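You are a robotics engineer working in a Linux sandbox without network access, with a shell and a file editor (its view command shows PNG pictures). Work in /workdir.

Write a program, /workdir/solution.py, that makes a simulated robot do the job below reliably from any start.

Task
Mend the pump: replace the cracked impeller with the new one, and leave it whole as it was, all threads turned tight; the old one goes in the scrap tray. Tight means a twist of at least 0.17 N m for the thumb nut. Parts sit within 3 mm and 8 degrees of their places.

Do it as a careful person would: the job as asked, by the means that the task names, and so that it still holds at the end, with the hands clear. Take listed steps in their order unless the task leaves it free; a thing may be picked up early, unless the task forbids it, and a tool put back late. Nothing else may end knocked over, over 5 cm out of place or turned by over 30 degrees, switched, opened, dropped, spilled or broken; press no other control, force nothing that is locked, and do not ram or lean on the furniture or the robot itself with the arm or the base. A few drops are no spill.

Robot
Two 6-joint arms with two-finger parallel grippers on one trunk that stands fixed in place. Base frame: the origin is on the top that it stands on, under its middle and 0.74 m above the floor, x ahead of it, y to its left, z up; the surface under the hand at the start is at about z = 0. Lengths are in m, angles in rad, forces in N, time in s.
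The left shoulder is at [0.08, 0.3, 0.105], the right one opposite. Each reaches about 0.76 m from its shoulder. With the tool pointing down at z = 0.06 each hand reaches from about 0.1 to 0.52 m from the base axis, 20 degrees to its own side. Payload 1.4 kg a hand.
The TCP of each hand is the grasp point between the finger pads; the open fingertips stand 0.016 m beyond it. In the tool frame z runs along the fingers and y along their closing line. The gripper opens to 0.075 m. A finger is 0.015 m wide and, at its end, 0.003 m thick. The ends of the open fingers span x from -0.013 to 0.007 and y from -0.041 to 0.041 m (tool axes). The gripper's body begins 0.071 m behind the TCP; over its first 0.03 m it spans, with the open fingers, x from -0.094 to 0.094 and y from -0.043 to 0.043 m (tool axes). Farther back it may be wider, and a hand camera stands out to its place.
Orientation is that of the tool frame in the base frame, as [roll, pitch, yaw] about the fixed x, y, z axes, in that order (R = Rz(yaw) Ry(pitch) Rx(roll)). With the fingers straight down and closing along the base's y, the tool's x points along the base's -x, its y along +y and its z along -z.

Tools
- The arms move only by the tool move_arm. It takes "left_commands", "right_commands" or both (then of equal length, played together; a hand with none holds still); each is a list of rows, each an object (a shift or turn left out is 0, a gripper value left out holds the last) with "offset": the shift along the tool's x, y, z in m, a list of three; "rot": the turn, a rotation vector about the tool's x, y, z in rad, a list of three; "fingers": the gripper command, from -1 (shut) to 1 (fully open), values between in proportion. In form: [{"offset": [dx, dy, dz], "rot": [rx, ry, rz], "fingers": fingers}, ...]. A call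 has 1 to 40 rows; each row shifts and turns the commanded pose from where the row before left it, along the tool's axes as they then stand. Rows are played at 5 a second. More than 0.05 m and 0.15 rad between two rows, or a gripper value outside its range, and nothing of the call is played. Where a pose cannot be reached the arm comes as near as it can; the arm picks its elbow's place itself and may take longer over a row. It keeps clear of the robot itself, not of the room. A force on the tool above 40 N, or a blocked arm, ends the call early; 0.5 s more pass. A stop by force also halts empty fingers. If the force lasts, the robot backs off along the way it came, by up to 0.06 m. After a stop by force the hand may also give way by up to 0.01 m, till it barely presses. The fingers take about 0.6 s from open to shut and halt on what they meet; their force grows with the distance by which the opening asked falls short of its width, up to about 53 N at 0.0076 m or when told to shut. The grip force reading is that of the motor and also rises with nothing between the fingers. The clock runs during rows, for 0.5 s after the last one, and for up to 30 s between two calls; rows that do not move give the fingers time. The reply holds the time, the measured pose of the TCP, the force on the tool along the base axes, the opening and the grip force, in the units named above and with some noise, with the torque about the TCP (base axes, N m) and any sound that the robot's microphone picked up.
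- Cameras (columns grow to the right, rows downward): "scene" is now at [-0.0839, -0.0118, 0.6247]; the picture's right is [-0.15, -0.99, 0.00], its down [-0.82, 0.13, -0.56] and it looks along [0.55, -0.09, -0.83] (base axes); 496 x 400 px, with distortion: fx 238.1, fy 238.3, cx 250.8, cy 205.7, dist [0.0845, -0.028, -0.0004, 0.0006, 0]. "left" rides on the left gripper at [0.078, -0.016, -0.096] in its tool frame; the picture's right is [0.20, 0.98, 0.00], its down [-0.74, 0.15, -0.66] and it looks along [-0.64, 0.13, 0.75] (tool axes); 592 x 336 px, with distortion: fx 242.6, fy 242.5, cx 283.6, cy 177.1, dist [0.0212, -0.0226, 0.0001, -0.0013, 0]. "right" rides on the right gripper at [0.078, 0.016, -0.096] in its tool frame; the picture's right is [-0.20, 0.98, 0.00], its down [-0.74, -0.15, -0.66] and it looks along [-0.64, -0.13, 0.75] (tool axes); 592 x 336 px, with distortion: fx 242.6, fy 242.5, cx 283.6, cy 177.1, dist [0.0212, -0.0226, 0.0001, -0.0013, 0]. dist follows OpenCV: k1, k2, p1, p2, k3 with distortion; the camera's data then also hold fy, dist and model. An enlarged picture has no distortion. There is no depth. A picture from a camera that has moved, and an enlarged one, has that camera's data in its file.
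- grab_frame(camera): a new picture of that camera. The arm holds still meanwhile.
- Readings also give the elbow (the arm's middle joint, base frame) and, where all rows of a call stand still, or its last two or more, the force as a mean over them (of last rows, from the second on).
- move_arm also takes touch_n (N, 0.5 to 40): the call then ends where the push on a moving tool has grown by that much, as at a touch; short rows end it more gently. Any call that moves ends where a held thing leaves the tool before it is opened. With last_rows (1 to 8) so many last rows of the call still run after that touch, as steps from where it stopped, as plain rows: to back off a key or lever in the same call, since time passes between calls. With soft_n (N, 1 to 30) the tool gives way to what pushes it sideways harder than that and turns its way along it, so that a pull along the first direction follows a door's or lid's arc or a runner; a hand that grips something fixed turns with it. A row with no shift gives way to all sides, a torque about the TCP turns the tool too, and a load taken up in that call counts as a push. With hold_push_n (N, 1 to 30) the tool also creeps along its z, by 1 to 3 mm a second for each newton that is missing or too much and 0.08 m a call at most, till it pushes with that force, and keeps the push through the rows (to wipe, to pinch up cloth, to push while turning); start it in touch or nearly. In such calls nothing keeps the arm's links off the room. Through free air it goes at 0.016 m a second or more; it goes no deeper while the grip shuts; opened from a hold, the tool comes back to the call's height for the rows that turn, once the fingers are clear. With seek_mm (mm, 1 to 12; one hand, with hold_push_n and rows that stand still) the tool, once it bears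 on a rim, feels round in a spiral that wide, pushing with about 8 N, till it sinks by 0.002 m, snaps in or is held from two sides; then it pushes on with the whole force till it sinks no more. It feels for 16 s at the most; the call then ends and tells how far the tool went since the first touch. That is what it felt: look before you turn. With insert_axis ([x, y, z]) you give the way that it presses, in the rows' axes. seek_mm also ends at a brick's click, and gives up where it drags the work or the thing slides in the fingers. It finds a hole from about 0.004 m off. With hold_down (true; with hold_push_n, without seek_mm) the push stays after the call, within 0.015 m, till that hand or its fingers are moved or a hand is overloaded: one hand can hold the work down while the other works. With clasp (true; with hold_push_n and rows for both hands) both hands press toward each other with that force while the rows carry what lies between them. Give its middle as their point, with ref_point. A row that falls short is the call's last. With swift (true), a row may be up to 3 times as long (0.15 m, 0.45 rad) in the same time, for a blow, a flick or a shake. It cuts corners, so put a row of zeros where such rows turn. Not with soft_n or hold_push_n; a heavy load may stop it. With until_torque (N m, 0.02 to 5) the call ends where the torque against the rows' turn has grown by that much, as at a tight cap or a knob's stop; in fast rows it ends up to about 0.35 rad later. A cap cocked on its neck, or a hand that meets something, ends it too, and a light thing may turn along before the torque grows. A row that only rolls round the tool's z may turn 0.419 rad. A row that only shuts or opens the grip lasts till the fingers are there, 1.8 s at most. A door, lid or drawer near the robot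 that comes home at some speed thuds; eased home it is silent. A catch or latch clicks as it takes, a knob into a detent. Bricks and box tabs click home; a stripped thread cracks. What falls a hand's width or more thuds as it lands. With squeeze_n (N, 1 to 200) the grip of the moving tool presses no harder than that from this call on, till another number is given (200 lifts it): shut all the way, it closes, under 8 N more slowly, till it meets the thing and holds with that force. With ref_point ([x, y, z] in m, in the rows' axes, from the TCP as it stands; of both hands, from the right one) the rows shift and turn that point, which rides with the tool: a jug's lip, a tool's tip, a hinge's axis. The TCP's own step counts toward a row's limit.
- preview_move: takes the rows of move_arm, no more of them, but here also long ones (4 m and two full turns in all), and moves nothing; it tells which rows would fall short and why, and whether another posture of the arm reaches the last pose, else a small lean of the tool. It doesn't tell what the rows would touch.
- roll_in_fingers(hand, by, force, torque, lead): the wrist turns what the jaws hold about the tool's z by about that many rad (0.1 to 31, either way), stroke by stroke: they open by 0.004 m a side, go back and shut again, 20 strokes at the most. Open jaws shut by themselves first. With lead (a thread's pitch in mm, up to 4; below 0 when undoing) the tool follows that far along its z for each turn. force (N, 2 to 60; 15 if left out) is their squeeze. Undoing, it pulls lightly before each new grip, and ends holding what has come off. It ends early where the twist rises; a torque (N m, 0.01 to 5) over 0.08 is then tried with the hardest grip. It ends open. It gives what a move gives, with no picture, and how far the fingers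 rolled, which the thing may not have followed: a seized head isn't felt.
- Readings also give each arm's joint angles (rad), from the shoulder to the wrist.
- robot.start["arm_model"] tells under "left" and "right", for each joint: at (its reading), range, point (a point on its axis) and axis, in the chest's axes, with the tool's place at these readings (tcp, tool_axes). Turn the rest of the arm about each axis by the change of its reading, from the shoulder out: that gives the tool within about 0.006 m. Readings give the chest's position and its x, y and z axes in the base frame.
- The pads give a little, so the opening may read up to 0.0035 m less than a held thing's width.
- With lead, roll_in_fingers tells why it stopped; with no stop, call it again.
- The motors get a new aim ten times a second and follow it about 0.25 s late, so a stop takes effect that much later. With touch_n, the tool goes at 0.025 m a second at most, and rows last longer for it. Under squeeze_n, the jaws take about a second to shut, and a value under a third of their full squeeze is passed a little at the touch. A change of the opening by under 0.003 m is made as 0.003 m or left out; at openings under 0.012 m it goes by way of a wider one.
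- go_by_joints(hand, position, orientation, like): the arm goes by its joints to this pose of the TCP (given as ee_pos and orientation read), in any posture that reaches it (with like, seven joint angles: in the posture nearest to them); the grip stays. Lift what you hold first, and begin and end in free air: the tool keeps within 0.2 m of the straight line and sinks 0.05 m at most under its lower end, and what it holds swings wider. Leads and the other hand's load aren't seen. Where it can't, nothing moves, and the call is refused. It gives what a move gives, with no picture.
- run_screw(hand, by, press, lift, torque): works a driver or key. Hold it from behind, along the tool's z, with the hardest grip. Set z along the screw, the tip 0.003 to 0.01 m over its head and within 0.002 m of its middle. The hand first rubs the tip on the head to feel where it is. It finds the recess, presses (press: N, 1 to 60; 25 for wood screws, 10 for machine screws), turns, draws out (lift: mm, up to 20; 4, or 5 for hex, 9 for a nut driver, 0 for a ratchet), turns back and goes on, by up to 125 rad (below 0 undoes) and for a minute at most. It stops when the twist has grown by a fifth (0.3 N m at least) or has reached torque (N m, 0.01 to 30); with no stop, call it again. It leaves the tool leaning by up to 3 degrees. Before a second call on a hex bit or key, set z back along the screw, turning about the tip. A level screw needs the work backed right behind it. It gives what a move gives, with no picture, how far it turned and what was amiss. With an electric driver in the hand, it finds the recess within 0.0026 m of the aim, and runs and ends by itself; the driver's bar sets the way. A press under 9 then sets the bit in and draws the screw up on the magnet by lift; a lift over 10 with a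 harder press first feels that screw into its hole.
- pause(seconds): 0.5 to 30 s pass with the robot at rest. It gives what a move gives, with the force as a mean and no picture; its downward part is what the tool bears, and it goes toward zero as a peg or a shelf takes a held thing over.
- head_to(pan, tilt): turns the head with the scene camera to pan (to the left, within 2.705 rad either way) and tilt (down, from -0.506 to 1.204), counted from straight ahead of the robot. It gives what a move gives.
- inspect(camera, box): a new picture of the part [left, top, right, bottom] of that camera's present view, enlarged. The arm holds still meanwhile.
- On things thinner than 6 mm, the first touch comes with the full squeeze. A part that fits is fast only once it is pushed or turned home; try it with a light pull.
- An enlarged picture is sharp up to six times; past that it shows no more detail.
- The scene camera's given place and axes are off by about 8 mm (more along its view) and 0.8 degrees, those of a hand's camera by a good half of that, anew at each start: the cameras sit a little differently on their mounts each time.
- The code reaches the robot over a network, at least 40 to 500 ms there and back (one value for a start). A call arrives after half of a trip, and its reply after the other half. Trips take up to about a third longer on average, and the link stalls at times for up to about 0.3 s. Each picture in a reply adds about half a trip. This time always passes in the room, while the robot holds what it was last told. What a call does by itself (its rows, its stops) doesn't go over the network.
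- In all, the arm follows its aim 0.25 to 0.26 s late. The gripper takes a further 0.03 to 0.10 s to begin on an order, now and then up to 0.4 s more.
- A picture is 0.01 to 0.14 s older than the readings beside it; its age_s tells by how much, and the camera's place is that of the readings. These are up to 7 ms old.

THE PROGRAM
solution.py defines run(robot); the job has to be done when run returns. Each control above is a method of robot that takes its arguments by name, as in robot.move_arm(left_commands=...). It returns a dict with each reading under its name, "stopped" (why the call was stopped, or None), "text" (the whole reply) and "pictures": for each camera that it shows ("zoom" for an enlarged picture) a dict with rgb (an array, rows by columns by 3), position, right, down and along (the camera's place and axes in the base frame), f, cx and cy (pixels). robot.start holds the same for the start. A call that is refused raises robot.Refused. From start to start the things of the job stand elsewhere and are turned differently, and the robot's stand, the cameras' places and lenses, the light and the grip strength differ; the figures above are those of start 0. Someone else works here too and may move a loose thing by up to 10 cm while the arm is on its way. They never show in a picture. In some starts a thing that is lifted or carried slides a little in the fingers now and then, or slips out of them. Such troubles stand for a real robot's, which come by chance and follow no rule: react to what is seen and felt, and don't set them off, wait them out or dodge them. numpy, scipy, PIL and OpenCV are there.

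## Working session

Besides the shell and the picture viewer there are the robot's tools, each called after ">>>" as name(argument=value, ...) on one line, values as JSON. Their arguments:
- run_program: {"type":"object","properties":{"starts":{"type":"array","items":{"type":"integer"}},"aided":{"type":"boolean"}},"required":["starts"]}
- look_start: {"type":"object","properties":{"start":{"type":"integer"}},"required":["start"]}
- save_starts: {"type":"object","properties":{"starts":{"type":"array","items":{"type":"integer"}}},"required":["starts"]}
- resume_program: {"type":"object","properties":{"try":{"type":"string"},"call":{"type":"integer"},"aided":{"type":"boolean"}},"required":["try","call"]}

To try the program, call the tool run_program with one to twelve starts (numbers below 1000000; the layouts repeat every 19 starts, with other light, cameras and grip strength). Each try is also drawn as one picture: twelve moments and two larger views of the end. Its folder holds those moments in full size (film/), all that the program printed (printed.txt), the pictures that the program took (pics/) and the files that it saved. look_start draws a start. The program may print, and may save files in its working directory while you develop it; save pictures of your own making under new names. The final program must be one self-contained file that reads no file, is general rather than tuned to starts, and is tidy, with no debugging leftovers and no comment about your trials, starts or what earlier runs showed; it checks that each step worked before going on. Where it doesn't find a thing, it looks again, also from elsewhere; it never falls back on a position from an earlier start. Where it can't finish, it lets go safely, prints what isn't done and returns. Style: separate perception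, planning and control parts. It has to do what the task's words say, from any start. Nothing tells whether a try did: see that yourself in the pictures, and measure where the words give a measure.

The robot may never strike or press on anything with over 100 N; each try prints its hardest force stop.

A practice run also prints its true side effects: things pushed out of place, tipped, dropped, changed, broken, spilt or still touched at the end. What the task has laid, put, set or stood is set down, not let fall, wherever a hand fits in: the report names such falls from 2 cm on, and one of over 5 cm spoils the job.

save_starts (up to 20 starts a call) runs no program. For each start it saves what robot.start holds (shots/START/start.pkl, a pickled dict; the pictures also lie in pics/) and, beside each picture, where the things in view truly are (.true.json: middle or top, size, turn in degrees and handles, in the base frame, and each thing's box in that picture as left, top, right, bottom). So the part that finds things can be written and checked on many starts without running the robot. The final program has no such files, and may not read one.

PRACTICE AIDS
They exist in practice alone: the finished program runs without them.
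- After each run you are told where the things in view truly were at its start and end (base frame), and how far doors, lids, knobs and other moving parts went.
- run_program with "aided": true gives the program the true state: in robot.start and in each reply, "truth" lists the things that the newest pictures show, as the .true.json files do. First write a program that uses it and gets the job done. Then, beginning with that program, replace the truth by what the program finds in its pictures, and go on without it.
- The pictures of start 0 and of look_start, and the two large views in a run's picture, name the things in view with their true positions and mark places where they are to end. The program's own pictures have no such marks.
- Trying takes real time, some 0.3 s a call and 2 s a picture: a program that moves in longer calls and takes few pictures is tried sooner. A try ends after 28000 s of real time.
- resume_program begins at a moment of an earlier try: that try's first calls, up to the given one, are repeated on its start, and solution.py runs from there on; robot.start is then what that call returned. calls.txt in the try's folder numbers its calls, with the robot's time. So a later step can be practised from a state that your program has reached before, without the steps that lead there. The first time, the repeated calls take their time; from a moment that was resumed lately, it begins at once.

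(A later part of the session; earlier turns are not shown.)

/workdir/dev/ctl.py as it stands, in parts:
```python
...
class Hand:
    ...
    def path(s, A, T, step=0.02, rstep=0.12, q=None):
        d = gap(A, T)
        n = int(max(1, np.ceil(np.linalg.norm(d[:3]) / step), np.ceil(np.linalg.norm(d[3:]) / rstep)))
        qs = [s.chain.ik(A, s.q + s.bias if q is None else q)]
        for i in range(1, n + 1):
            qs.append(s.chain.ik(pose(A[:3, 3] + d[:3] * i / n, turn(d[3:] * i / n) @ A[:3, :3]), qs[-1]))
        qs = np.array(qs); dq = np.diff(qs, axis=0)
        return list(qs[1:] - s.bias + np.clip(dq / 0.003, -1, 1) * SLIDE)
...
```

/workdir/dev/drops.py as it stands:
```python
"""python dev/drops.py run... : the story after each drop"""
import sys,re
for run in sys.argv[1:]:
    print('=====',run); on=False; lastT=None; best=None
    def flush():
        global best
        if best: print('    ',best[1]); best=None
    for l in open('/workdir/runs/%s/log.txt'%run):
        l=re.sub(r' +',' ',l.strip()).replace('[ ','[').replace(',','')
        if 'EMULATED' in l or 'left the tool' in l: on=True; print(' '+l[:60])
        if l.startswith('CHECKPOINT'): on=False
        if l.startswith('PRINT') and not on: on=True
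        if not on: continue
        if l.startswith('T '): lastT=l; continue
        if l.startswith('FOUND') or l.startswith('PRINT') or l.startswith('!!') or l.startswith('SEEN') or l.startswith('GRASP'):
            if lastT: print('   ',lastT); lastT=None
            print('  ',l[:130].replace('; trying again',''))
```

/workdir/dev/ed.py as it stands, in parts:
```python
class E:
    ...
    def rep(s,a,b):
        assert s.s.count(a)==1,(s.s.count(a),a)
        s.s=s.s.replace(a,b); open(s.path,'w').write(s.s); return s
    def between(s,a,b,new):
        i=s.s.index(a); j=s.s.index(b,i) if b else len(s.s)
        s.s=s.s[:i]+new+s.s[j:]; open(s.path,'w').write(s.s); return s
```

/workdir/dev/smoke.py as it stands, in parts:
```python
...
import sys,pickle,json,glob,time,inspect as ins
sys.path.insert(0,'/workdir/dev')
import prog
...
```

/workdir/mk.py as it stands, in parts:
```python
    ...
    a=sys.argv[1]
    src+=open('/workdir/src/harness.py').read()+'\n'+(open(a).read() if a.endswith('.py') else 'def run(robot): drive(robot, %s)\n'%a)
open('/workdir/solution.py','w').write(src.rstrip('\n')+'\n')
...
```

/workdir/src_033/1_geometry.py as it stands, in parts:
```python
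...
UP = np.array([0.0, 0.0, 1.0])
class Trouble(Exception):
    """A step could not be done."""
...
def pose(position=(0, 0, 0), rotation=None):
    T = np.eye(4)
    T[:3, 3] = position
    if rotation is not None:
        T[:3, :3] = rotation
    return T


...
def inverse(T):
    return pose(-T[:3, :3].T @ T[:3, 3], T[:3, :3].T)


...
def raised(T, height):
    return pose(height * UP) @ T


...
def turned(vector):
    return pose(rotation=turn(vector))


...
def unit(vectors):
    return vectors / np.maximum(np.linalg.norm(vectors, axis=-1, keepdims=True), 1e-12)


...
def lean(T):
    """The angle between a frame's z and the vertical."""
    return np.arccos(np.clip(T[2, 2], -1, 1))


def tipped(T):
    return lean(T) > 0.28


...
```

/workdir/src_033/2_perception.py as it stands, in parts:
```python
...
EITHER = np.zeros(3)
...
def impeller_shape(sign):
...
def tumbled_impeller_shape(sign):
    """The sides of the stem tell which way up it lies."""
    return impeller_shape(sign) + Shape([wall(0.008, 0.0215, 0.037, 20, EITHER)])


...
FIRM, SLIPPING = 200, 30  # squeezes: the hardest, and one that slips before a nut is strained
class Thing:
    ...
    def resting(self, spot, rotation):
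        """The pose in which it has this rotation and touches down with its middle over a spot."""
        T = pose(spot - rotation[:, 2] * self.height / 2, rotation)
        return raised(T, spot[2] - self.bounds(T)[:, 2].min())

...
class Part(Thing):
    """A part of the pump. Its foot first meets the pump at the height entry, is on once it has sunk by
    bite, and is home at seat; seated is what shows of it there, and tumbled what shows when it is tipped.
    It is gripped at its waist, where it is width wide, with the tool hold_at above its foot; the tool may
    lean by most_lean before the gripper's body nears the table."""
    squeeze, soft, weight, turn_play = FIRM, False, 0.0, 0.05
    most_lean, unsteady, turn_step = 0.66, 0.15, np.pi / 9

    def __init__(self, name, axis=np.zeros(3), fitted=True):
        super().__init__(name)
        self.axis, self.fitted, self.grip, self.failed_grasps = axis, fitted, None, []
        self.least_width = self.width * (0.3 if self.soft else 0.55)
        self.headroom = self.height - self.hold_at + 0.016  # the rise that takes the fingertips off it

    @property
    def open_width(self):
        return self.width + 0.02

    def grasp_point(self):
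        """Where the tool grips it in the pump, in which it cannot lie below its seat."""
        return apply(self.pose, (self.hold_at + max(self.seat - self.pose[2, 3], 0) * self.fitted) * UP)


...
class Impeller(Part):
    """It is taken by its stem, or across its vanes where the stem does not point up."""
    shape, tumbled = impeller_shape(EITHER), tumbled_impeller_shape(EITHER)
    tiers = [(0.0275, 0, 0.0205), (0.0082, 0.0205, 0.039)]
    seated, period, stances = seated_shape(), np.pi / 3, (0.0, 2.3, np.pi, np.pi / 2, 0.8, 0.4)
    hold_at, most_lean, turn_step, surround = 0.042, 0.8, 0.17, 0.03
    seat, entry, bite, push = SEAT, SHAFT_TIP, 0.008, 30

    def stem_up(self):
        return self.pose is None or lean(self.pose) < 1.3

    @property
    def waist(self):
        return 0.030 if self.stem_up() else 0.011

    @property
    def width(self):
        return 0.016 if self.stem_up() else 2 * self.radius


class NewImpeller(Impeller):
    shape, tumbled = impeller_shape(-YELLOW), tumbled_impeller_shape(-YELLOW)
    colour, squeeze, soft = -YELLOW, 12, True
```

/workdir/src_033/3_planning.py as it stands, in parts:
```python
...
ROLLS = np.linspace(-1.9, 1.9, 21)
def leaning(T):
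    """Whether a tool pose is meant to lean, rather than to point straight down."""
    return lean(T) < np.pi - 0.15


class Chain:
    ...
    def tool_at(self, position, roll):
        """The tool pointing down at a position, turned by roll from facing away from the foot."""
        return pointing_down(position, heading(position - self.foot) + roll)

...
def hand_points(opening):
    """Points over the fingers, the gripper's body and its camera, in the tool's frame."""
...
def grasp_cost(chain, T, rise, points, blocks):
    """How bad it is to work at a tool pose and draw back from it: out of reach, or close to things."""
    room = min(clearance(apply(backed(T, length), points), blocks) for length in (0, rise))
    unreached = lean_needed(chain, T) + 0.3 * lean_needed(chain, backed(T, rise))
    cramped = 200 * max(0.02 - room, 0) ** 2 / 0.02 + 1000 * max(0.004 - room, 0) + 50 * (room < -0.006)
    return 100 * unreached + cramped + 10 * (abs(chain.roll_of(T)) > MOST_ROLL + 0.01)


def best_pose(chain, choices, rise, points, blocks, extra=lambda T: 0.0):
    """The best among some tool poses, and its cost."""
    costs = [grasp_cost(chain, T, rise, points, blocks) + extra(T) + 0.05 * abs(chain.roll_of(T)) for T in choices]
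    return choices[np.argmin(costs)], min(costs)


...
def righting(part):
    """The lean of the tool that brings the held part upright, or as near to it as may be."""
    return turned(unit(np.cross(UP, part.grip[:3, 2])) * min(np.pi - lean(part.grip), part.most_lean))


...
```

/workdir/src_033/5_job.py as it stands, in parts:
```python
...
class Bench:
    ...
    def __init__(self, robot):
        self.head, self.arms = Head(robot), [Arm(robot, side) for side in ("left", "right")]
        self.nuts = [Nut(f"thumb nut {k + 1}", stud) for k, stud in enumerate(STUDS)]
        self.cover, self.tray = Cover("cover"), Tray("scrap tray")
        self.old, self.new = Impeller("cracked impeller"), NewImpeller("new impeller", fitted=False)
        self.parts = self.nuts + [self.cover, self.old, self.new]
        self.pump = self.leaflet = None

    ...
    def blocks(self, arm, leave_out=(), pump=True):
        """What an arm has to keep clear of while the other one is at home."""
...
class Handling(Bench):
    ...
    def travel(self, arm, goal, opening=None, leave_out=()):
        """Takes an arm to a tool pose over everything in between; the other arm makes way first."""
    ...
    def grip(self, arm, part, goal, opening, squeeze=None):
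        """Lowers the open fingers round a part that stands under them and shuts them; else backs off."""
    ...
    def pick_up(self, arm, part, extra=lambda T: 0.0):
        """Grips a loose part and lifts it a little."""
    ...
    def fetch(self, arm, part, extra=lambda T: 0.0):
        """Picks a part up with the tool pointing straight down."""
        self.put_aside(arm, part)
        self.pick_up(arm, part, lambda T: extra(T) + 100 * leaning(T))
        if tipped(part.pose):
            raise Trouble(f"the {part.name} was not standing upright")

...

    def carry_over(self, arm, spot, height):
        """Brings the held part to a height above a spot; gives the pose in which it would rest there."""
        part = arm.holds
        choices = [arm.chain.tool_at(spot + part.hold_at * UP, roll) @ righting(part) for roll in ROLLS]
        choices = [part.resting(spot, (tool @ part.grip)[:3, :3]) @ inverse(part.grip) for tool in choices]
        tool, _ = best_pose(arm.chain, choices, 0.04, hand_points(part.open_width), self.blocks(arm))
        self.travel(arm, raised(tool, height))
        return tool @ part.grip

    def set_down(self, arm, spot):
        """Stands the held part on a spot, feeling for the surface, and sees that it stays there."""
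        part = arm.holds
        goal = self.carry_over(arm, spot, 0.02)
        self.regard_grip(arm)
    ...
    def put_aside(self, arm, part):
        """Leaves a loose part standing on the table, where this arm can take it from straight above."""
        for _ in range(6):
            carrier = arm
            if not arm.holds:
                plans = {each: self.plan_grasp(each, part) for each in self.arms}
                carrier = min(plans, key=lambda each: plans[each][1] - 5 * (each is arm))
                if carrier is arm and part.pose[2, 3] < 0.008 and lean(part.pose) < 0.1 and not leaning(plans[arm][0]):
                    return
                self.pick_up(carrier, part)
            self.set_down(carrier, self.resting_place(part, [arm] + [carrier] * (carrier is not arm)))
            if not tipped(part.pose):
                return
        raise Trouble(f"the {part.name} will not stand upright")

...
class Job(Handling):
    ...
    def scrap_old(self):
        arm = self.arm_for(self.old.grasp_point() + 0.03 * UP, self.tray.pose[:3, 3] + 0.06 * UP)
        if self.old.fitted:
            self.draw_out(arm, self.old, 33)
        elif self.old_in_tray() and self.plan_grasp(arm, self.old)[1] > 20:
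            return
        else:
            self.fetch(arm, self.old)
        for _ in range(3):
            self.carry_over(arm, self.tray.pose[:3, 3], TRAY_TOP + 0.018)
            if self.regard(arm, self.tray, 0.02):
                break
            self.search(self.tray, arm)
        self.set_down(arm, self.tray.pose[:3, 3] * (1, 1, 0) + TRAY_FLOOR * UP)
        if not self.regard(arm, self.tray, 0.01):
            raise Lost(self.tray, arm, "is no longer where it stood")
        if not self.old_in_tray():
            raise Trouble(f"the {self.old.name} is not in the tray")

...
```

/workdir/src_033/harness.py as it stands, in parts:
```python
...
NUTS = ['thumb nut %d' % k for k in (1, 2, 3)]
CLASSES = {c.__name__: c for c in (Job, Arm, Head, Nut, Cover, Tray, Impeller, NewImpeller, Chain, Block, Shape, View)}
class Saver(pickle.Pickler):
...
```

>>> run_program(starts=[84,86,76,81,90,93,77,79,82,83,87,92], aided=true)

```text
start 84: the program ran to its end; ended at 3144 s after 1153 calls; force stops 0; side effects: none; picture: runs/033_start84/film.png
truly, at the start (base frame, m): new impeller middle [0.25, 0.2, 0.019], turned 31.0 degrees; pump cover middle [0.33, 0.052, 0.085], turned -90.0 degrees; thumb nut middle [0.371, 0.052, 0.084], turned -90.0 degrees; thumb nut middle [0.309, 0.088, 0.084], turned -90.0 degrees; thumb nut middle [0.31, 0.016, 0.084], turned -90.0 degrees; scrap top [0.309, -0.185, 0.004], turned -105.0 degrees; scrap tray middle [0.309, -0.185, 0.014], turned -105.0 degrees; pump leaflet middle [0.521, -0.073, 0.133], turned -96.0 degrees
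truly, at the end (base frame, m): new impeller middle [0.25, 0.2, 0.019], turned 31.0 degrees; pump cover middle [0.365, 0.235, 0.013], turned -59.0 degrees; thumb nut middle [0.215, 0.04, 0.008], turned -122.0 degrees; thumb nut middle [0.217, 0.118, 0.008], turned -131.0 degrees; thumb nut middle [0.215, -0.033, 0.008], turned -100.0 degrees; cracked impeller middle [0.237, -0.105, 0.018], turned -26.0 degrees; scrap tray middle [0.302, -0.201, 0.014], turned -110.0 degrees; pump leaflet middle [0.536, -0.069, 0.133], turned -94.0 degrees
the cracked impeller slipped out of the fingers; trying again
the cracked impeller will not stand upright; trying again
the cracked impeller will not stand upright; trying again
the cracked impeller will not stand upright; trying again
the cracked impeller will not stand upright; trying again
the cracked impeller will not stand upright; trying again
the cracked impeller will not stand upright; trying again
step 5 ine 1628, in fetch
    self.put_aside(arm, part)
    ~~~~~~~~~~~~~~^^^^^^^^^^^
  File "solution.py", line 1685, in put_aside
    raise Trouble(f"the {part.name} will not stand upright")
<run_path>.Trouble: the cracked impeller will not stand upright

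start 86: the program ran to its end; ended at 1352 s after 729 calls; force stops 0; side effects: none; picture: runs/033_start86/film.png
truly, at the start (base frame, m): new impeller middle [0.287, 0.192, 0.019], turned 144.0 degrees; pump cover middle [0.33, 0.052, 0.085], turned -90.0 degrees; thumb nut middle [0.371, 0.052, 0.084], turned -90.0 degrees; thumb nut middle [0.309, 0.088, 0.084], turned -90.0 degrees; thumb nut middle [0.31, 0.016, 0.084], turned -90.0 degrees; scrap top [0.23, -0.159, 0.004], turned -67.0 degrees; pump leaflet middle [0.523, 0.147, 0.133], turned -94.0 degrees; scrap tray middle [0.23, -0.159, 0.014], turned -67.0 degrees
truly, at the end (base frame, m): pump cover middle [0.33, 0.052, 0.085], turned 150.0 degrees; thumb nut middle [0.371, 0.052, 0.084], turned 115.0 degrees; thumb nut middle [0.309, 0.088, 0.084], turned -28.0 degrees; thumb nut middle [0.309, 0.016, 0.084], turned 38.0 degrees; cracked impeller middle [0.233, -0.159, 0.023], turned -149.0 degrees; scrap top [0.23, -0.159, 0.004], turned -67.0 degrees; pump leaflet middle [0.523, 0.147, 0.133], turned -94.0 degrees; scrap tray middle [0.23, -0.159, 0.014], turned -67.0 degrees
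the thumb nut 1 slipped out of the fingers; trying again
the thumb nut 3 slipped out of the fingers; trying again
the new impeller slipped out of the fingers; trying again
the cover slipped out of the fingers; trying again
the thumb nut 2 slipped out of the fingers; trying again

start 76: the program ran to its end; ended at 1500 s after 717 calls; force stops 0; side effects: none; picture: runs/033_start76/film.png
truly, at the start (base frame, m): new impeller middle [0.19, 0.096, 0.019], turned 63.0 degrees; pump cover middle [0.33, -0.048, 0.085], turned -90.0 degrees; thumb nut middle [0.371, -0.048, 0.084], turned -90.0 degrees; thumb nut middle [0.309, -0.012, 0.084], turned -90.0 degrees; thumb nut middle [0.31, -0.084, 0.084], turned -90.0 degrees; scrap top [0.282, -0.261, 0.004], turned -67.0 degrees; scrap tray middle [0.282, -0.261, 0.014], turned -67.0 degrees; pump leaflet middle [0.601, -0.173, 0.133], turned -90.0 degrees
truly, at the end (base frame, m): pump cover middle [0.331, -0.048, 0.085], turned -90.0 degrees; thumb nut middle [0.371, -0.048, 0.084], turned 4.0 degrees; thumb nut middle [0.309, -0.012, 0.084], turned 1.0 degrees; thumb nut middle [0.31, -0.084, 0.084], turned 8.0 degrees; cracked impeller middle [0.282, -0.269, 0.023], turned 64.0 degrees; scrap top [0.282, -0.269, 0.004], turned -71.0 degrees; scrap tray middle [0.282, -0.269, 0.014], turned -71.0 degrees; pump leaflet middle [0.601, -0.173, 0.133], turned -90.0 degrees
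the cover slipped out of the fingers; trying again
the cracked impeller slipped out of the fingers; trying again
the new impeller slipped out of the fingers; trying again
the cover slipped out of the fingers; trying again

start 81: the program ran to its end; ended at 1321 s after 663 calls; force stops 0; side effects: none; picture: runs/033_start81/film.png
truly, at the start (base frame, m): new impeller middle [0.296, 0.134, 0.019], turned 179.0 degrees; pump cover middle [0.28, -0.048, 0.085], turned -90.0 degrees; thumb nut middle [0.321, -0.048, 0.084], turned -90.0 degrees; thumb nut middle [0.259, -0.012, 0.084], turned -90.0 degrees; thumb nut middle [0.26, -0.084, 0.084], turned -90.0 degrees; scrap top [0.229, -0.256, 0.004], turned -64.0 degrees; pump leaflet middle [0.509, -0.126, 0.133], turned -78.0 degrees; scrap tray middle [0.229, -0.256, 0.014], turned -64.0 degrees
truly, at the end (base frame, m): new impeller middle [0.28, -0.048, 0.069], turned -90.0 degrees; pump cover middle [0.28, -0.048, 0.085], turned -90.0 degrees; thumb nut middle [0.321, -0.048, 0.084], turned -128.0 degrees; thumb nut middle [0.259, -0.012, 0.084], turned 10.0 degrees; thumb nut middle [0.259, -0.084, 0.084], turned 144.0 degrees; cracked impeller middle [0.228, -0.257, 0.023], turned -72.0 degrees; scrap top [0.228, -0.256, 0.004], turned -64.0 degrees; pump leaflet middle [0.509, -0.126, 0.133], turned -78.0 degrees; scrap tray middle [0.228, -0.256, 0.014], turned -64.0 degrees
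the thumb nut 1 slipped out of the fingers; trying again
the thumb nut 3 slipped out of the fingers; trying again
the cracked impeller slipped out of the fingers; trying again
the thumb nut 3 slipped out of the fingers; trying again

start 90: the program ran to its end; ended at 1196 s after 696 calls; force stops 0; side effects: none; picture: runs/033_start90/film.png
truly, at the start (base frame, m): new impeller middle [0.251, 0.176, 0.019], turned 28.0 degrees; pump cover middle [0.33, -0.048, 0.085], turned -90.0 degrees; thumb nut middle [0.371, -0.048, 0.084], turned -90.0 degrees; thumb nut middle [0.309, -0.012, 0.084], turned -90.0 degrees; thumb nut middle [0.31, -0.084, 0.084], turned -90.0 degrees; scrap top [0.24, -0.238, 0.004], turned -102.0 degrees; scrap tray middle [0.24, -0.238, 0.014], turned -102.0 degrees; pump leaflet middle [0.532, 0.06, 0.133], turned -90.0 degrees
truly, at the end (base frame, m): pump cover middle [0.33, -0.048, 0.085], turned -91.0 degrees; thumb nut middle [0.371, -0.048, 0.084], turned -127.0 degrees; thumb nut middle [0.31, -0.012, 0.084], turned 105.0 degrees; thumb nut middle [0.31, -0.084, 0.084], turned 12.0 degrees; cracked impeller middle [0.239, -0.238, 0.023], turned -109.0 degrees; scrap top [0.24, -0.238, 0.004], turned -102.0 degrees; scrap tray middle [0.24, -0.238, 0.014], turned -102.0 degrees; pump leaflet middle [0.532, 0.06, 0.133], turned -90.0 degrees
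the thumb nut 2 slipped out of the fingers; trying again
the cracked impeller slipped out of the fingers; trying again
the cover slipped out of the fingers; trying again
the thumb nut 2 is no longer where it stood; trying again

start 93: the program ran to its end; ended at 1846 s after 819 calls; force stops 0; side effects: none; picture: runs/033_start93/film.png
truly, at the start (base frame, m): new impeller middle [0.158, 0.083, 0.019], turned 84.0 degrees; pump cover middle [0.28, -0.048, 0.085], turned -90.0 degrees; thumb nut middle [0.321, -0.048, 0.084], turned -90.0 degrees; thumb nut middle [0.259, -0.012, 0.084], turned -90.0 degrees; thumb nut middle [0.26, -0.084, 0.084], turned -90.0 degrees; scrap top [0.341, -0.275, 0.004], turned -88.0 degrees; scrap tray middle [0.341, -0.275, 0.014], turned -88.0 degrees; pump leaflet middle [0.558, -0.069, 0.133], turned -91.0 degrees
truly, at the end (base frame, m): pump cover middle [0.28, -0.048, 0.085], turned -90.0 degrees; thumb nut middle [0.321, -0.048, 0.084], turned 8.0 degrees; thumb nut middle [0.26, -0.012, 0.084], turned 29.0 degrees; thumb nut middle [0.26, -0.084, 0.084], turned -1.0 degrees; cracked impeller middle [0.341, -0.276, 0.023], turned -54.0 degrees; scrap top [0.341, -0.275, 0.004], turned -88.0 degrees; scrap tray middle [0.341, -0.275, 0.014], turned -88.0 degrees; pump leaflet middle [0.558, -0.069, 0.133], turned -91.0 degrees
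the cracked impeller slipped out of the fingers; trying again
the cracked impeller is no longer where it stood; trying again
the cracked impeller slipped out of the fingers; trying again
the thumb nut 2 slipped out of the fingers; trying again
the thumb nut 3 slipped out of the fingers; trying again

start 77: the program ran to its end; ended at 1171 s after 660 calls; force stops 0; side effects: ip nut1 on the floor; picture: runs/033_start77/film.png
truly, at the start (base frame, m): new impeller middle [0.302, 0.117, 0.019], turned -180.0 degrees; pump cover middle [0.28, -0.048, 0.085], turned -90.0 degrees; thumb nut middle [0.321, -0.048, 0.084], turned -90.0 degrees; thumb nut middle [0.259, -0.012, 0.084], turned -90.0 degrees; thumb nut middle [0.26, -0.084, 0.084], turned -90.0 degrees; scrap top [0.192, -0.225, 0.004], turned -115.0 degrees; scrap tray middle [0.192, -0.225, 0.014], turned -115.0 degrees; pump leaflet middle [0.554, -0.077, 0.133], turned -98.0 degrees
truly, at the end (base frame, m): new impeller middle [0.302, 0.117, 0.019], turned -180.0 degrees; pump cover middle [0.28, -0.048, 0.085], turned -90.0 degrees; thumb nut middle [0.152, -0.062, 0.008], turned 180.0 degrees; thumb nut middle [0.259, -0.084, 0.084], turned -90.0 degrees; scrap top [0.192, -0.225, 0.004], turned -115.0 degrees; scrap tray middle [0.192, -0.225, 0.014], turned -115.0 degrees; pump leaflet middle [0.554, -0.077, 0.133], turned -98.0 degrees
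the thumb nut 1 slipped out of the fingers; trying again
the thumb nut 1 slipped out of the fingers; trying again
the thumb nut 2 slipped out of the fingers; trying again
the thumb nut 2 is no longer where it stood; trying again
the thumb nut 2 is no longer where it stood; trying again
the thumb nut 2 is no longer where it stood; trying again
the thumb nut 2 is no longer where it stood; trying again
step 2 line 1985, in carry_out
    self.search(lost.thing, lost.arm)
    ~~~~~~~~~~~^^^^^^^^^^^^^^^^^^^^^^
  File "solution.py", line 1549, in search
    raise Trouble(f"the {thing.name} cannot be found")
<run_path>.Trouble: the thumb nut 2 cannot be found

start 79: the program ran to its end; ended at 1196 s after 735 calls; force stops 0; side effects: none; picture: runs/033_start79/film.png
truly, at the start (base frame, m): new impeller middle [0.23, 0.26, 0.019], turned -157.0 degrees; pump cover middle [0.23, 0.052, 0.085], turned -90.0 degrees; thumb nut middle [0.271, 0.052, 0.084], turned -90.0 degrees; thumb nut middle [0.209, 0.088, 0.084], turned -90.0 degrees; thumb nut middle [0.21, 0.016, 0.084], turned -90.0 degrees; scrap top [0.251, -0.146, 0.004], turned -105.0 degrees; scrap tray middle [0.251, -0.146, 0.014], turned -105.0 degrees; pump leaflet middle [0.488, -0.061, 0.133], turned -102.0 degrees
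truly, at the end (base frame, m): pump cover middle [0.23, 0.052, 0.085], turned -89.0 degrees; thumb nut middle [0.271, 0.052, 0.084], turned 146.0 degrees; thumb nut middle [0.21, 0.088, 0.084], turned 130.0 degrees; thumb nut middle [0.21, 0.016, 0.084], turned 9.0 degrees; cracked impeller middle [0.25, -0.147, 0.023], turned 136.0 degrees; scrap top [0.251, -0.146, 0.004], turned -105.0 degrees; scrap tray middle [0.251, -0.146, 0.014], turned -105.0 degrees; pump leaflet middle [0.489, -0.062, 0.133], turned -102.0 degrees
the thumb nut 1 slipped out of the fingers; trying again
the thumb nut 2 slipped out of the fingers; trying again
the thumb nut 3 slipped out of the fingers; trying again
the cover slipped out of the fingers; trying again
the thumb nut 1 slipped out of the fingers; trying again

start 82: the program ran to its end; ended at 1182 s after 649 calls; force stops 0; side effects: none; picture: runs/033_start82/film.png
truly, at the start (base frame, m): new impeller middle [0.22, 0.118, 0.019], turned -64.0 degrees; pump cover middle [0.33, 0.002, 0.085], turned -90.0 degrees; thumb nut middle [0.371, 0.002, 0.084], turned -90.0 degrees; thumb nut middle [0.309, 0.038, 0.084], turned -90.0 degrees; thumb nut middle [0.31, -0.034, 0.084], turned -90.0 degrees; scrap top [0.271, -0.19, 0.004], turned -59.0 degrees; scrap tray middle [0.271, -0.19, 0.014], turned -59.0 degrees; pump leaflet middle [0.566, 0.015, 0.133], turned -99.0 degrees
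truly, at the end (base frame, m): pump cover middle [0.331, 0.002, 0.085], turned -90.0 degrees; thumb nut middle [0.371, 0.002, 0.084], turned -178.0 degrees; thumb nut middle [0.31, 0.038, 0.084], turned -4.0 degrees; thumb nut middle [0.31, -0.034, 0.084], turned 7.0 degrees; cracked impeller middle [0.272, -0.19, 0.023], turned -176.0 degrees; scrap top [0.271, -0.19, 0.004], turned -59.0 degrees; scrap tray middle [0.271, -0.19, 0.014], turned -59.0 degrees; pump leaflet middle [0.566, 0.015, 0.133], turned -99.0 degrees
the thumb nut 1 slipped out of the fingers; trying again
the new impeller slipped out of the fingers; trying again
the thumb nut 1 was not standing upright; trying again

start 83: the program ran to its end; ended at 1620 s after 977 calls; force stops 0; side effects: none; picture: runs/033_start83/film.png
truly, at the start (base frame, m): new impeller middle [0.34, 0.152, 0.019], turned -116.0 degrees; pump cover middle [0.28, -0.048, 0.085], turned -90.0 degrees; thumb nut middle [0.321, -0.048, 0.084], turned -90.0 degrees; thumb nut middle [0.259, -0.012, 0.084], turned -90.0 degrees; thumb nut middle [0.26, -0.084, 0.084], turned -90.0 degrees; scrap top [0.28, -0.272, 0.004], turned -99.0 degrees; scrap tray middle [0.28, -0.272, 0.014], turned -99.0 degrees; pump leaflet middle [0.485, -0.172, 0.133], turned -100.0 degrees
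truly, at the end (base frame, m): new impeller middle [0.34, 0.152, 0.019], turned -116.0 degrees; pump cover middle [0.28, -0.048, 0.085], turned -90.0 degrees; thumb nut middle [0.066, -0.188, 0.011], turned 24.0 degrees; thumb nut middle [0.259, -0.012, 0.084], turned -90.0 degrees; thumb nut middle [0.259, -0.084, 0.084], turned -90.0 degrees; scrap top [0.28, -0.272, 0.004], turned -99.0 degrees; scrap tray middle [0.28, -0.272, 0.014], turned -99.0 degrees; pump leaflet middle [0.485, -0.172, 0.133], turned -100.0 degrees
the thumb nut 1 slipped out of the fingers; trying again
the thumb nut 1 is no longer where it stood; trying again
the thumb nut 1 is no longer where it stood; trying again
the thumb nut 1 is no longer where it stood; trying again
the thumb nut 1 is no longer where it stood; trying again
the thumb nut 1 is no longer where it stood; trying again
the thumb nut 1 is no longer where it stood; trying again
step 1 line 1985, in carry_out
    self.search(lost.thing, lost.arm)
    ~~~~~~~~~~~^^^^^^^^^^^^^^^^^^^^^^
  File "solution.py", line 1549, in search
    raise Trouble(f"the {thing.name} cannot be found")
<run_path>.Trouble: the thumb nut 1 cannot be found

start 87: the program ran to its end; ended at 959 s after 555 calls; force stops 0; side effects: none; picture: runs/033_start87/film.png
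truly, at the start (base frame, m): new impeller middle [0.176, -0.084, 0.019], turned 94.0 degrees; pump cover middle [0.28, 0.002, 0.085], turned -90.0 degrees; thumb nut middle [0.321, 0.002, 0.084], turned -90.0 degrees; thumb nut middle [0.259, 0.038, 0.084], turned -90.0 degrees; thumb nut middle [0.26, -0.034, 0.084], turned -90.0 degrees; scrap top [0.265, -0.207, 0.004], turned -97.0 degrees; scrap tray middle [0.265, -0.207, 0.014], turned -97.0 degrees; pump leaflet middle [0.512, 0.056, 0.133], turned -70.0 degrees
truly, at the end (base frame, m): pump cover middle [0.28, 0.003, 0.085], turned -90.0 degrees; thumb nut middle [0.321, 0.002, 0.084], turned 15.0 degrees; thumb nut middle [0.259, 0.038, 0.084], turned 2.0 degrees; thumb nut middle [0.26, -0.034, 0.084], turned -2.0 degrees; cracked impeller middle [0.266, -0.208, 0.023], turned -99.0 degrees; scrap top [0.265, -0.207, 0.004], turned -97.0 degrees; scrap tray middle [0.265, -0.207, 0.014], turned -97.0 degrees; pump leaflet middle [0.512, 0.056, 0.133], turned -70.0 degrees
the new impeller slipped out of the fingers; trying again

start 92: the program ran to its end; ended at 1905 s after 755 calls; force stops 0; side effects: none; picture: runs/033_start92/film.png
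truly, at the start (base frame, m): new impeller middle [0.382, -0.011, 0.019], turned -169.0 degrees; pump cover middle [0.28, 0.052, 0.085], turned -90.0 degrees; thumb nut middle [0.321, 0.052, 0.084], turned -90.0 degrees; thumb nut middle [0.259, 0.088, 0.084], turned -90.0 degrees; thumb nut middle [0.26, 0.016, 0.084], turned -90.0 degrees; scrap top [0.222, -0.123, 0.004], turned -93.0 degrees; scrap tray middle [0.222, -0.123, 0.014], turned -93.0 degrees; pump leaflet middle [0.535, 0.036, 0.133], turned -89.0 degrees
truly, at the end (base frame, m): new impeller middle [0.28, 0.052, 0.069], turned -89.0 degrees; pump cover middle [0.28, 0.053, 0.085], turned -90.0 degrees; thumb nut middle [0.321, 0.052, 0.084], turned 11.0 degrees; thumb nut middle [0.26, 0.088, 0.084], turned 82.0 degrees; thumb nut middle [0.26, 0.016, 0.084], turned 23.0 degrees; cracked impeller middle [0.227, -0.138, 0.023], turned 179.0 degrees; scrap top [0.228, -0.138, 0.004], turned -94.0 degrees; scrap tray middle [0.228, -0.138, 0.014], turned -94.0 degrees; pump leaflet middle [0.535, 0.036, 0.133], turned -89.0 degrees
the thumb nut 2 slipped out of the fingers; trying again
the cover slipped out of the fingers; trying again
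the cracked impeller slipped out of the fingers; trying again
the cracked impeller is no longer where it stood; trying again
the cracked impeller is no longer where it stood; trying again
the cracked impeller could not be picked up; trying again
the cover slipped out of the fingers; trying again
```

```bash
cd /workdir; python dev/drops.py 033_start84 | cut -c1-120 | head -42; python dev/drops.py 033_start83 | cut -c1-120 | grep -v missed | head -24;  python dev/drops.py 033_start77 | cut -c1-120 | grep -v missed | head -40
```

```text
===== 033_start84
 EMULATED DROP row 5 of 15
    T scrap tray (0.302 -0.201 0.014) -110.0 0
   !! 225 move_arm emulated heard: thud
   PRINT the cracked impeller slipped out of the fingers
   FOUND head 111 0.78 [403.0 -99.8 33.2] lean 130 to -170
   SEEN r True 113 0.35 [391.1 -107.4 29.0] lean 134 to 48
   SEEN r True 120 0.85 [390.9 -107.5 29.1] lean 133 to 46
    T pump leaflet (0.536 -0.069 0.133) -94.0 0
   SEEN r True 121 0.93 [391.2 -108.5 28.8] lean 132 to 48
   SEEN r True 122 0.90 [391.2 -108.2 28.6] lean 132 to 47
    T cracked impeller (0.407 -0.104 0.019) 11.0 134
   GRASP r True 0.0346 [391.5 -105.9 31.0] lean 150 to 40
    T cracked impeller (0.22 -0.11 0.018) -15.0 132
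   SEEN r True 125 0.87 [199.4 -112.8 30.5] lean 133 to 27
   SEEN r True 128 0.37 [198.7 -113.8 31.8] lean 133 to 27
   SEEN r True 135 0.90 [199.2 -113.6 31.9] lean 133 to 27
    T cracked impeller (0.22 -0.11 0.019) -15.0 132
   GRASP r True 0.0346 [208.5 -108.4 36.1] lean 165 to -153
    T cracked impeller (0.237 -0.105 0.018) -27.0 132
   SEEN r True 138 0.86 [215.5 -104.8 30.9] lean 133 to 12
   SEEN r True 141 0.42 [214.7 -106.2 31.6] lean 133 to 15
   SEEN r True 148 0.87 [215.0 -105.7 32.0] lean 133 to 14
   GRASP r True 0.0351 [224.4 -101.8 34.6] lean 165 to -165
    T cracked impeller (0.237 -0.104 0.018) -27.0 132
   SEEN r True 151 0.86 [215.6 -103.7 30.9] lean 133 to 13
   SEEN r True 154 0.43 [214.8 -105.1 31.6] lean 132 to 15
   SEEN r True 161 0.89 [215.1 -104.8 31.9] lean 133 to 15
    T cracked impeller (0.237 -0.105 0.018) -28.0 132
   GRASP r True 0.0348 [224.6 -102.4 34.8] lean 165 to -165
    T cracked impeller (0.238 -0.104 0.018) -26.0 132
   SEEN r True 164 0.89 [216.4 -103.0 30.6] lean 132 to 13
   SEEN r True 167 0.37 [215.4 -104.5 31.4] lean 132 to 15
   SEEN r True 174 0.86 [215.2 -104.3 31.9] lean 133 to 15
    T cracked impeller (0.238 -0.105 0.018) -27.0 132
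   GRASP r True 0.0351 [225.5 -101.4 33.7] lean 165 to -165
    T cracked impeller (0.237 -0.106 0.018) -26.0 132
   SEEN r True 177 0.47 [215.3 -104.5 30.4] lean 133 to 13
   SEEN r True 184 0.40 [214.0 -106.2 32.1] lean 133 to 15
   SEEN r True 191 0.85 [214.0 -106.1 32.3] lean 133 to 16
    T cracked impeller (0.237 -0.107 0.019) -26.0 132
   GRASP r True 0.0348 [224.4 -103.1 36.5] lean 165 to -164
===== 033_start83
 EMULATED DROP row 10 of 15
    T thumb nut (0.066 -0.188 0.011) 24.0 90
   !! 65 move_arm emulated heard: thud
   PRINT the thumb nut 1 slipped out of the fingers
   FOUND right 312 0.56 [238.6 -238.8 9.4] lean 56 to -8
   SEEN r False 316 0.25 [238.6 -238.8 9.4] lean 56 to -8
   PRINT the thumb nut 1 is no longer where it stood
   FOUND right 646 0.70 [334.2 -217.6 28.9] lean 96 to -98
   SEEN r False 649 0.27 [334.2 -217.6 28.9] lean 96 to -98
   PRINT the thumb nut 1 is no longer where it stood
   FOUND right 749 0.72 [334.7 -219.3 28.0] lean 95 to -98
   SEEN r False 752 0.24 [334.7 -219.3 28.0] lean 95 to -98
   PRINT the thumb nut 1 is no longer where it stood
   FOUND right 826 0.62 [332.0 -237.1 15.5] lean 58 to -7
   SEEN r True 830 0.31 [332.0 -237.1 15.5] lean 58 to -7
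   SEEN r True 836 0.21 [332.0 -237.1 15.5] lean 58 to -7
   SEEN r False 842 0.16 [332.0 -237.1 15.5] lean 58 to -7
   PRINT the thumb nut 1 is no longer where it stood
   FOUND left 1082 0.56 [331.5 -43.1 82.8] lean 90 to 52
   SEEN r False 1085 0.15 [331.5 -43.1 82.8] lean 90 to 52
   PRINT the thumb nut 1 is no longer where it stood
   FOUND head 1909 0.59 [325.9 25.1 20.7] lean 53 to 0
   SEEN l False 1913 0.21 [325.9 25.1 20.7] lean 53 to 0
===== 033_start77
 !! 65 move_arm stopped in row 15 (right hand): the held thin
   !! 65 move_arm stopped in row 15 (right hand): the held thing left the tool; the commanded pose is now the measured o
    T thumb nut (0.153 -0.056 0.01) 174.0 52
   PRINT the thumb nut 1 slipped out of the fingers
   FOUND head 52 0.78 [160.6 -50.6 5.9] lean 53 to -109
   SEEN r True 56 0.65 [160.9 -47.0 8.2] lean 51 to -109
   SEEN r True 62 0.86 [161.4 -44.9 8.7] lean 52 to -108
    T thumb nut (0.153 -0.057 0.011) 174.0 53
   GRASP r True 0.0216 [156.9 -58.2 24.1] lean 155 to 72
 !! 96 move_arm stopped in row 5 (right hand): the held thing
    T thumb nut (0.152 -0.062 0.008) 180.0 0
   !! 96 move_arm stopped in row 5 (right hand): the held thing left the tool; the commanded pose is now the measured on
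   PRINT the thumb nut 1 slipped out of the fingers
   FOUND right 65 0.89 [158.4 -63.5 1.5] lean 0 to -49
 EMULATED DROP row 3 of 14
    T thumb nut (-0.126 0.316 0.012) -56.0 90
   !! 150 move_arm emulated
    T thumb nut (0.103 0.776 -0.713) 20.0 117
   !! 151 go_by_joints None heard: thud thud
   PRINT the thumb nut 2 slipped out of the fingers
    T thumb nut (0.017 3.987 -0.728) -88.0 90
   FOUND right 267 0.55 [333.4 0.3 20.9] lean 86 to 0
   SEEN r False 270 0.11 [333.4 0.3 20.9] lean 86 to 0
   PRINT the thumb nut 2 is no longer where it stood
   FOUND left 349 0.60 [285.1 8.8 75.1] lean 51 to -83
   SEEN r True 353 0.00 [285.1 8.8 75.1] lean 51 to -83
   SEEN r False 359 0.00 [285.1 8.8 75.1] lean 51 to -83
   PRINT the thumb nut 2 is no longer where it stood
   FOUND right 539 0.56 [268.4 -14.4 82.4] lean 90 to 158
   SEEN r False 542 0.22 [268.4 -14.4 82.4] lean 90 to 158
   PRINT the thumb nut 2 is no longer where it stood
   FOUND right 681 0.62 [227.0 -28.3 87.5] lean 54 to -24
   SEEN r False 685 0.08 [227.0 -28.3 87.5] lean 54 to -24
   PRINT the thumb nut 2 is no longer where it stood
```

```bash
cd /workdir && python dev/drops.py 033_start82 033_start90 | cut -c1-110 | grep -v "missed\|!!" | head -70; python dev/drops.py 033_start92 | cut -c1-110 | grep -v "missed\|!!" | sed -n '/cracked impeller slipped/,/cover slipped/p' | head -50
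```

```text
===== 033_start82
 EMULATED DROP row 8 of 16
   PRINT the thumb nut 1 slipped out of the fingers
   FOUND head 56 0.71 [207.6 45.4 -0.1] lean 0 to 18
 EMULATED DROP row 2 of 13
   PRINT the new impeller slipped out of the fingers
   FOUND left 93 0.88 [216.9 119.8 -2.0] lean 1 to 165
   SEEN l True 94 0.86 [215.6 119.4 -0.8] lean 0 to -137
   SEEN l True 95 0.88 [214.1 118.6 -1.6] lean 1 to -67
   GRASP l True 0.0133 [214.4 119.3 40.8] lean 180 to 115
   PRINT the thumb nut 1 was not standing upright
    T thumb nut (0.217 0.043 0.016) -87.0 140
   SEEN l True 127 0.54 [211.5 27.8 16.5] lean 179 to -148
   SEEN l True 133 0.63 [211.7 27.0 18.8] lean 179 to -110
   SEEN l True 139 0.17 [214.0 29.4 16.2] lean 180 to -148
    T thumb nut (0.218 0.03 0.008) -101.0 180
   GRASP l True 0.0218 [215.1 39.4 17.4] lean 142 to -103
    T thumb nut (0.206 0.042 0.01) 18.0 52
   SEEN l True 146 0.51 [198.5 36.6 7.2] lean 52 to 53
   SEEN l True 152 0.90 [198.7 38.5 5.3] lean 52 to 51
   SEEN l True 153 0.95 [198.1 36.3 5.6] lean 53 to 55
    T thumb nut (0.207 0.042 0.01) 20.0 53
   GRASP l True 0.0218 [206.2 47.1 22.0] lean 155 to -126
    T thumb nut (0.214 0.045 0.008) 45.0 0
   SEEN l True 155 0.42 [210.1 43.4 -0.0] lean 0 to -28
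   SEEN l True 161 0.93 [210.1 43.7 -0.3] lean 0 to -6
   SEEN l True 162 0.44 [210.1 43.5 -0.3] lean 0 to 0
   GRASP l True 0.0214 [209.3 42.7 24.2] lean 180 to -94
===== 033_start90
 EMULATED DROP row 4 of 12
    T thumb nut (0.255 -0.041 0.012) 83.0 90
   PRINT the thumb nut 2 slipped out of the fingers
   FOUND right 32 0.77 [246.4 -47.0 13.4] lean 90 to -7
   SEEN r True 35 0.40 [244.1 -46.3 13.4] lean 90 to -7
   SEEN r True 41 0.40 [243.4 -46.0 13.5] lean 90 to -7
    T thumb nut (0.255 -0.043 0.012) 87.0 90
   GRASP r True 0.0216 [247.5 -49.0 23.5] lean 155 to -2
    T thumb nut (0.216 -0.113 0.012) 104.0 90
   SEEN r True 48 0.31 [205.3 -122.7 11.9] lean 91 to 14
   SEEN r True 54 0.36 [205.7 -121.6 12.2] lean 90 to 14
   SEEN r True 60 0.20 [205.3 -121.4 12.2] lean 90 to 14
    T thumb nut (0.216 -0.114 0.011) 104.0 90
   GRASP r True 0.0215 [214.4 -120.7 21.0] lean 167 to 13
    T thumb nut (0.212 -0.114 0.01) 40.0 52
   SEEN r True 67 0.21 [204.4 -123.0 3.7] lean 54 to 6
   SEEN r True 73 0.19 [203.3 -122.2 6.3] lean 52 to 5
   SEEN r True 79 0.10 [203.1 -121.1 6.3] lean 52 to 5
   GRASP r True 0.0217 [207.8 -121.4 23.9] lean 167 to 4
    T thumb nut (0.209 -0.113 0.008) 32.0 0
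   SEEN r True 86 0.95 [207.0 -120.7 -0.6] lean 0 to -30
 EMULATED DROP row 3 of 13
    T cracked impeller (0.323 -0.051 0.085) -111.0 54
   PRINT the cracked impeller slipped out of the fingers
   FOUND right 108 0.75 [306.0 -64.4 77.6] lean 54 to 23
   SEEN r True 110 0.49 [305.2 -65.8 78.9] lean 53 to 24
   SEEN r True 117 0.47 [305.8 -65.8 78.7] lean 54 to 23
    T cracked impeller (0.32 -0.051 0.084) -107.0 61
   GRASP r True 0.0092 [327.6 -56.2 104.0] lean 180 to -111
    T cracked impeller (0.152 -0.066 0.019) -113.0 0
   SEEN r True 126 0.87 [151.7 -73.5 0.5] lean 0 to 3
   SEEN r True 127 0.91 [151.4 -72.8 0.5] lean 0 to -7
   SEEN r True 128 0.92 [151.0 -72.5 0.7] lean 0 to -26
    T cracked impeller (0.152 -0.066 0.019) -112.0 0
   GRASP r True 0.009 [151.0 -73.3 43.2] lean 180 to -120
    T cracked impeller (0.243 -0.238 0.068) 154.0 0
   SEEN r True 129 0.98 [237.7 -246.1 0.3] lean 0 to 2
    T cracked impeller (0.239 -0.238 0.023) -109.0 0
   SEEN r True 132 0.99 [237.1 -247.9 4.1] lean 1 to 31
   SEEN r True 133 0.81 [237.8 -246.9 2.5] lean 0 to 41
 EMULATED DROP row 5 of 15
   PRINT the cracked impeller slipped out of the fingers
   FOUND right 133 0.50 [164.5 -87.1 29.2] lean 130 to -0
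   SEEN r True 138 0.25 [167.5 -75.7 30.5] lean 134 to -0
   SEEN r True 145 0.25 [171.9 -76.1 29.0] lean 138 to -1
    T scrap tray (0.228 -0.137 0.014) -94.0 0
   GRASP r False 0.0 [182.2 -77.8 30.1] lean 165 to 167
   SEEN r False 152 0.23 [171.9 -76.1 29.0] lean 138 to -1
   PRINT the cracked impeller is no longer where it stood
   FOUND right 168 0.63 [186.1 92.0 52.2] lean 130 to 0
   SEEN r True 173 0.20 [175.1 100.1 53.5] lean 124 to 0
   SEEN r False 180 0.26 [175.1 100.1 53.5] lean 124 to 0
   PRINT the cracked impeller is no longer where it stood
   FOUND head 234 0.54 [256.7 -32.5 27.7] lean 87 to -90
   SEEN l True 237 0.30 [256.7 -32.5 27.7] lean 87 to -90
   SEEN l True 244 0.22 [237.9 -73.8 14.4] lean 46 to -94
    T cracked impeller (0.231 -0.145 0.028) 79.0 90
   GRASP l False 0.0 [236.5 -93.7 45.8] lean 180 to 121
   SEEN l True 251 0.29 [252.6 -89.6 30.4] lean 50 to -96
   SEEN l True 258 0.33 [256.5 -87.1 31.0] lean 53 to -95
   GRASP l False 0.0 [254.4 -107.5 60.4] lean 165 to -96
   SEEN l True 265 0.40 [239.2 -86.5 31.8] lean 57 to -93
   SEEN l True 272 0.31 [233.7 -86.8 29.7] lean 57 to -94
   GRASP l False 0.0 [232.5 -107.8 57.6] lean 165 to -80
   PRINT the cracked impeller could not be picked up
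   FOUND left 284 0.63 [219.7 -142.5 28.5] lean 89 to -11
   SEEN r True 287 0.34 [215.7 -147.6 30.7] lean 90 to -10
   SEEN r True 294 0.34 [214.0 -146.7 28.8] lean 91 to -11
    T scrap tray (0.227 -0.138 0.014) -94.0 0
   GRASP r True 0.0348 [228.9 -148.7 38.8] lean 149 to 170
    T cracked impeller (0.352 -0.102 0.019) 167.0 0
   SEEN r True 302 0.92 [358.1 -104.9 -2.6] lean 1 to 89
   SEEN r True 303 0.41 [359.3 -107.6 -3.2] lean 1 to 72
   SEEN r True 310 0.40 [359.4 -106.7 -3.9] lean 1 to 68
    T cracked impeller (0.354 -0.104 0.02) 167.0 1
   GRASP r True 0.009 [360.3 -106.5 39.1] lean 180 to 121
    T cracked impeller (0.223 -0.124 0.065) -178.0 2
   SEEN r True 317 1.00 [234.2 -141.1 1.3] lean 1 to 125
    T scrap tray (0.228 -0.138 0.014) -94.0 0
   SEEN r True 320 0.96 [233.3 -142.4 5.2] lean 1 to 75
   SEEN r True 321 0.99 [233.8 -142.8 1.6] lean 2 to 96
 EMULATED DROP row 1 of 15
    T pump cover (0.275 0.227 0.013) -100.0 0
   PRINT the cover slipped out of the fingers
```

```bash
cd /workdir && grep -n "def levelled" -A7 src/1_geometry.py; grep -n "def tipped" -A4 src/1_geometry.py; cat > /tmp/e.py <<'E'
import sys; sys.path.insert(0,'/workdir/dev')
from ed import E
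p=E('src/2_perception.py')
p.rep('''    lean by most_lean before the gripper's body nears the table."""
    squeeze, soft, weight, turn_play = FIRM, False, 0.0, 0.05
''','''    lean by most_lean before the gripper's body nears the table. Scrap may lie any way up."""
    squeeze, soft, scrap, weight, turn_play = FIRM, False, False, 0.0, 0.05
''')
p.rep("hold_at, most_lean, turn_step, surround = 0.042, 0.8, 0.17, 0.03","hold_at, most_lean, turn_step, surround, convincing = 0.042, 0.8, 0.17, 0.03, 0.6")
p.rep("    shape, tumbled = impeller_shape(EITHER), tumbled_impeller_shape(EITHER)\n","")
p.rep('''class NewImpeller(Impeller):''','''class OldImpeller(Impeller):
    shape, tumbled, scrap = impeller_shape(EITHER), tumbled_impeller_shape(EITHER), True


class NewImpeller(Impeller):''')
p=E('src/3_planning.py')
p.rep('''    return turned(unit(np.cross(UP, part.grip[:3, 2])) * min(np.pi - lean(part.grip), part.most_lean))''',
'''    angle = 0 if part.scrap else min(np.pi - lean(part.grip), part.most_lean)
    return turned(unit(np.cross(UP, part.grip[:3, 2])) * angle)''')
p=E('src/5_job.py')
p.rep('Impeller("cracked impeller")','OldImpeller("cracked impeller")')
p.between('''    def carry_over(''','''        self.travel(arm, raised(tool, height))''','''    def carry_over(self, arm, spot, height):
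        """Brings the held part to a height above a spot; gives the pose in which it would rest there.

        A part that stays tipped is turned so that the tool can lean the other way for the next grip."""
        part = arm.holds
        tilt, surroundings = righting(part), (0.04, hand_points(part.open_width), self.blocks(arm))
        choices = [arm.chain.tool_at(spot + part.hold_at * UP, roll) @ tilt for roll in ROLLS]
        choices = [part.resting(spot, (tool @ part.grip)[:3, :3]) @ inverse(part.grip) for tool in choices]

        def next_grip(T):
            return 0.5 * grasp_cost(arm.chain, T @ inverse(tilt @ tilt), *surroundings) if tipped(T @ part.grip) else 0
        tool, _ = best_pose(arm.chain, choices, *surroundings, next_grip)
''')
p.rep('''        """Leaves a loose part standing on the table, where this arm can take it from straight above."""''','''        """Leaves a loose part where this arm can take it; unless it is scrap, upright on the table and in the open."""''')
p.rep('''                if carrier is arm and part.pose[2, 3] < 0.008 and lean(part.pose) < 0.1 and not leaning(plans[arm][0]):
''','''                handy = part.pose[2, 3] < 0.008 and lean(part.pose) < 0.1 and not leaning(plans[arm][0])
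                if carrier is arm and (handy or part.scrap):
''')
p.rep('''            if not tipped(part.pose):
                return
        raise Trouble(f"the {part.name} will''','''            if part.scrap or not tipped(part.pose):
                return
        raise Trouble(f"the {part.name} will''')
p.rep('''            self.fetch(arm, self.old)
''','''            self.put_aside(arm, self.old)
            self.pick_up(arm, self.old)
''')
E('src/harness.py').rep("Impeller, NewImpeller","Impeller, OldImpeller, NewImpeller")
E
python /tmp/e.py; python mk.py; grep -n "Impeller" dev/smoke.py | cut -c1-160;  ./smoke.sh '0' '7 drop=old' '5 drop=new' '3 drop=nut'
```

```text
103:def levelled(T):
104-    """The pose turned upright about its own origin by the shortest way."""
105-    return pose(T[:3, 3], turn(unit(np.cross(T[:3, 2], UP)) * lean(T)) @ T[:3, :3])
106-
107-
108-def ring(radius, z, count=24, centre=(0, 0)):
109-    angles = (np.arange(count) + 0.5) * 2 * np.pi / count
110-    return np.c_[centre[0] + radius * np.cos(angles), centre[1] + radius * np.sin(angles), np.full(count, z)]
99:def tipped(T):
100-    return lean(T) > 0.28
101-
102-
103-def levelled(T):
The pump is mended.|7 calls 366 36s clearance 0.0139 approach pick_up fetch lean 1.2 glide move hover mate|
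The pump is mended.|0 calls 361 37s clearance 0.0138 approach pick_up fetch lean 1.0 glide move hover mate|
the thumb nut 1 slipped out of the fingers; trying again|The pump is mended.|3 calls 359 36s clearance 0.0145 mate install fit_new lean 1.3 glide move hover mate|
the new impeller slipped out of the fingers; trying again|The pump is mended.|5 calls 378 42s clearance 0.0138 approach pick_up fetch lean 1.2 glide move hover mate|
```

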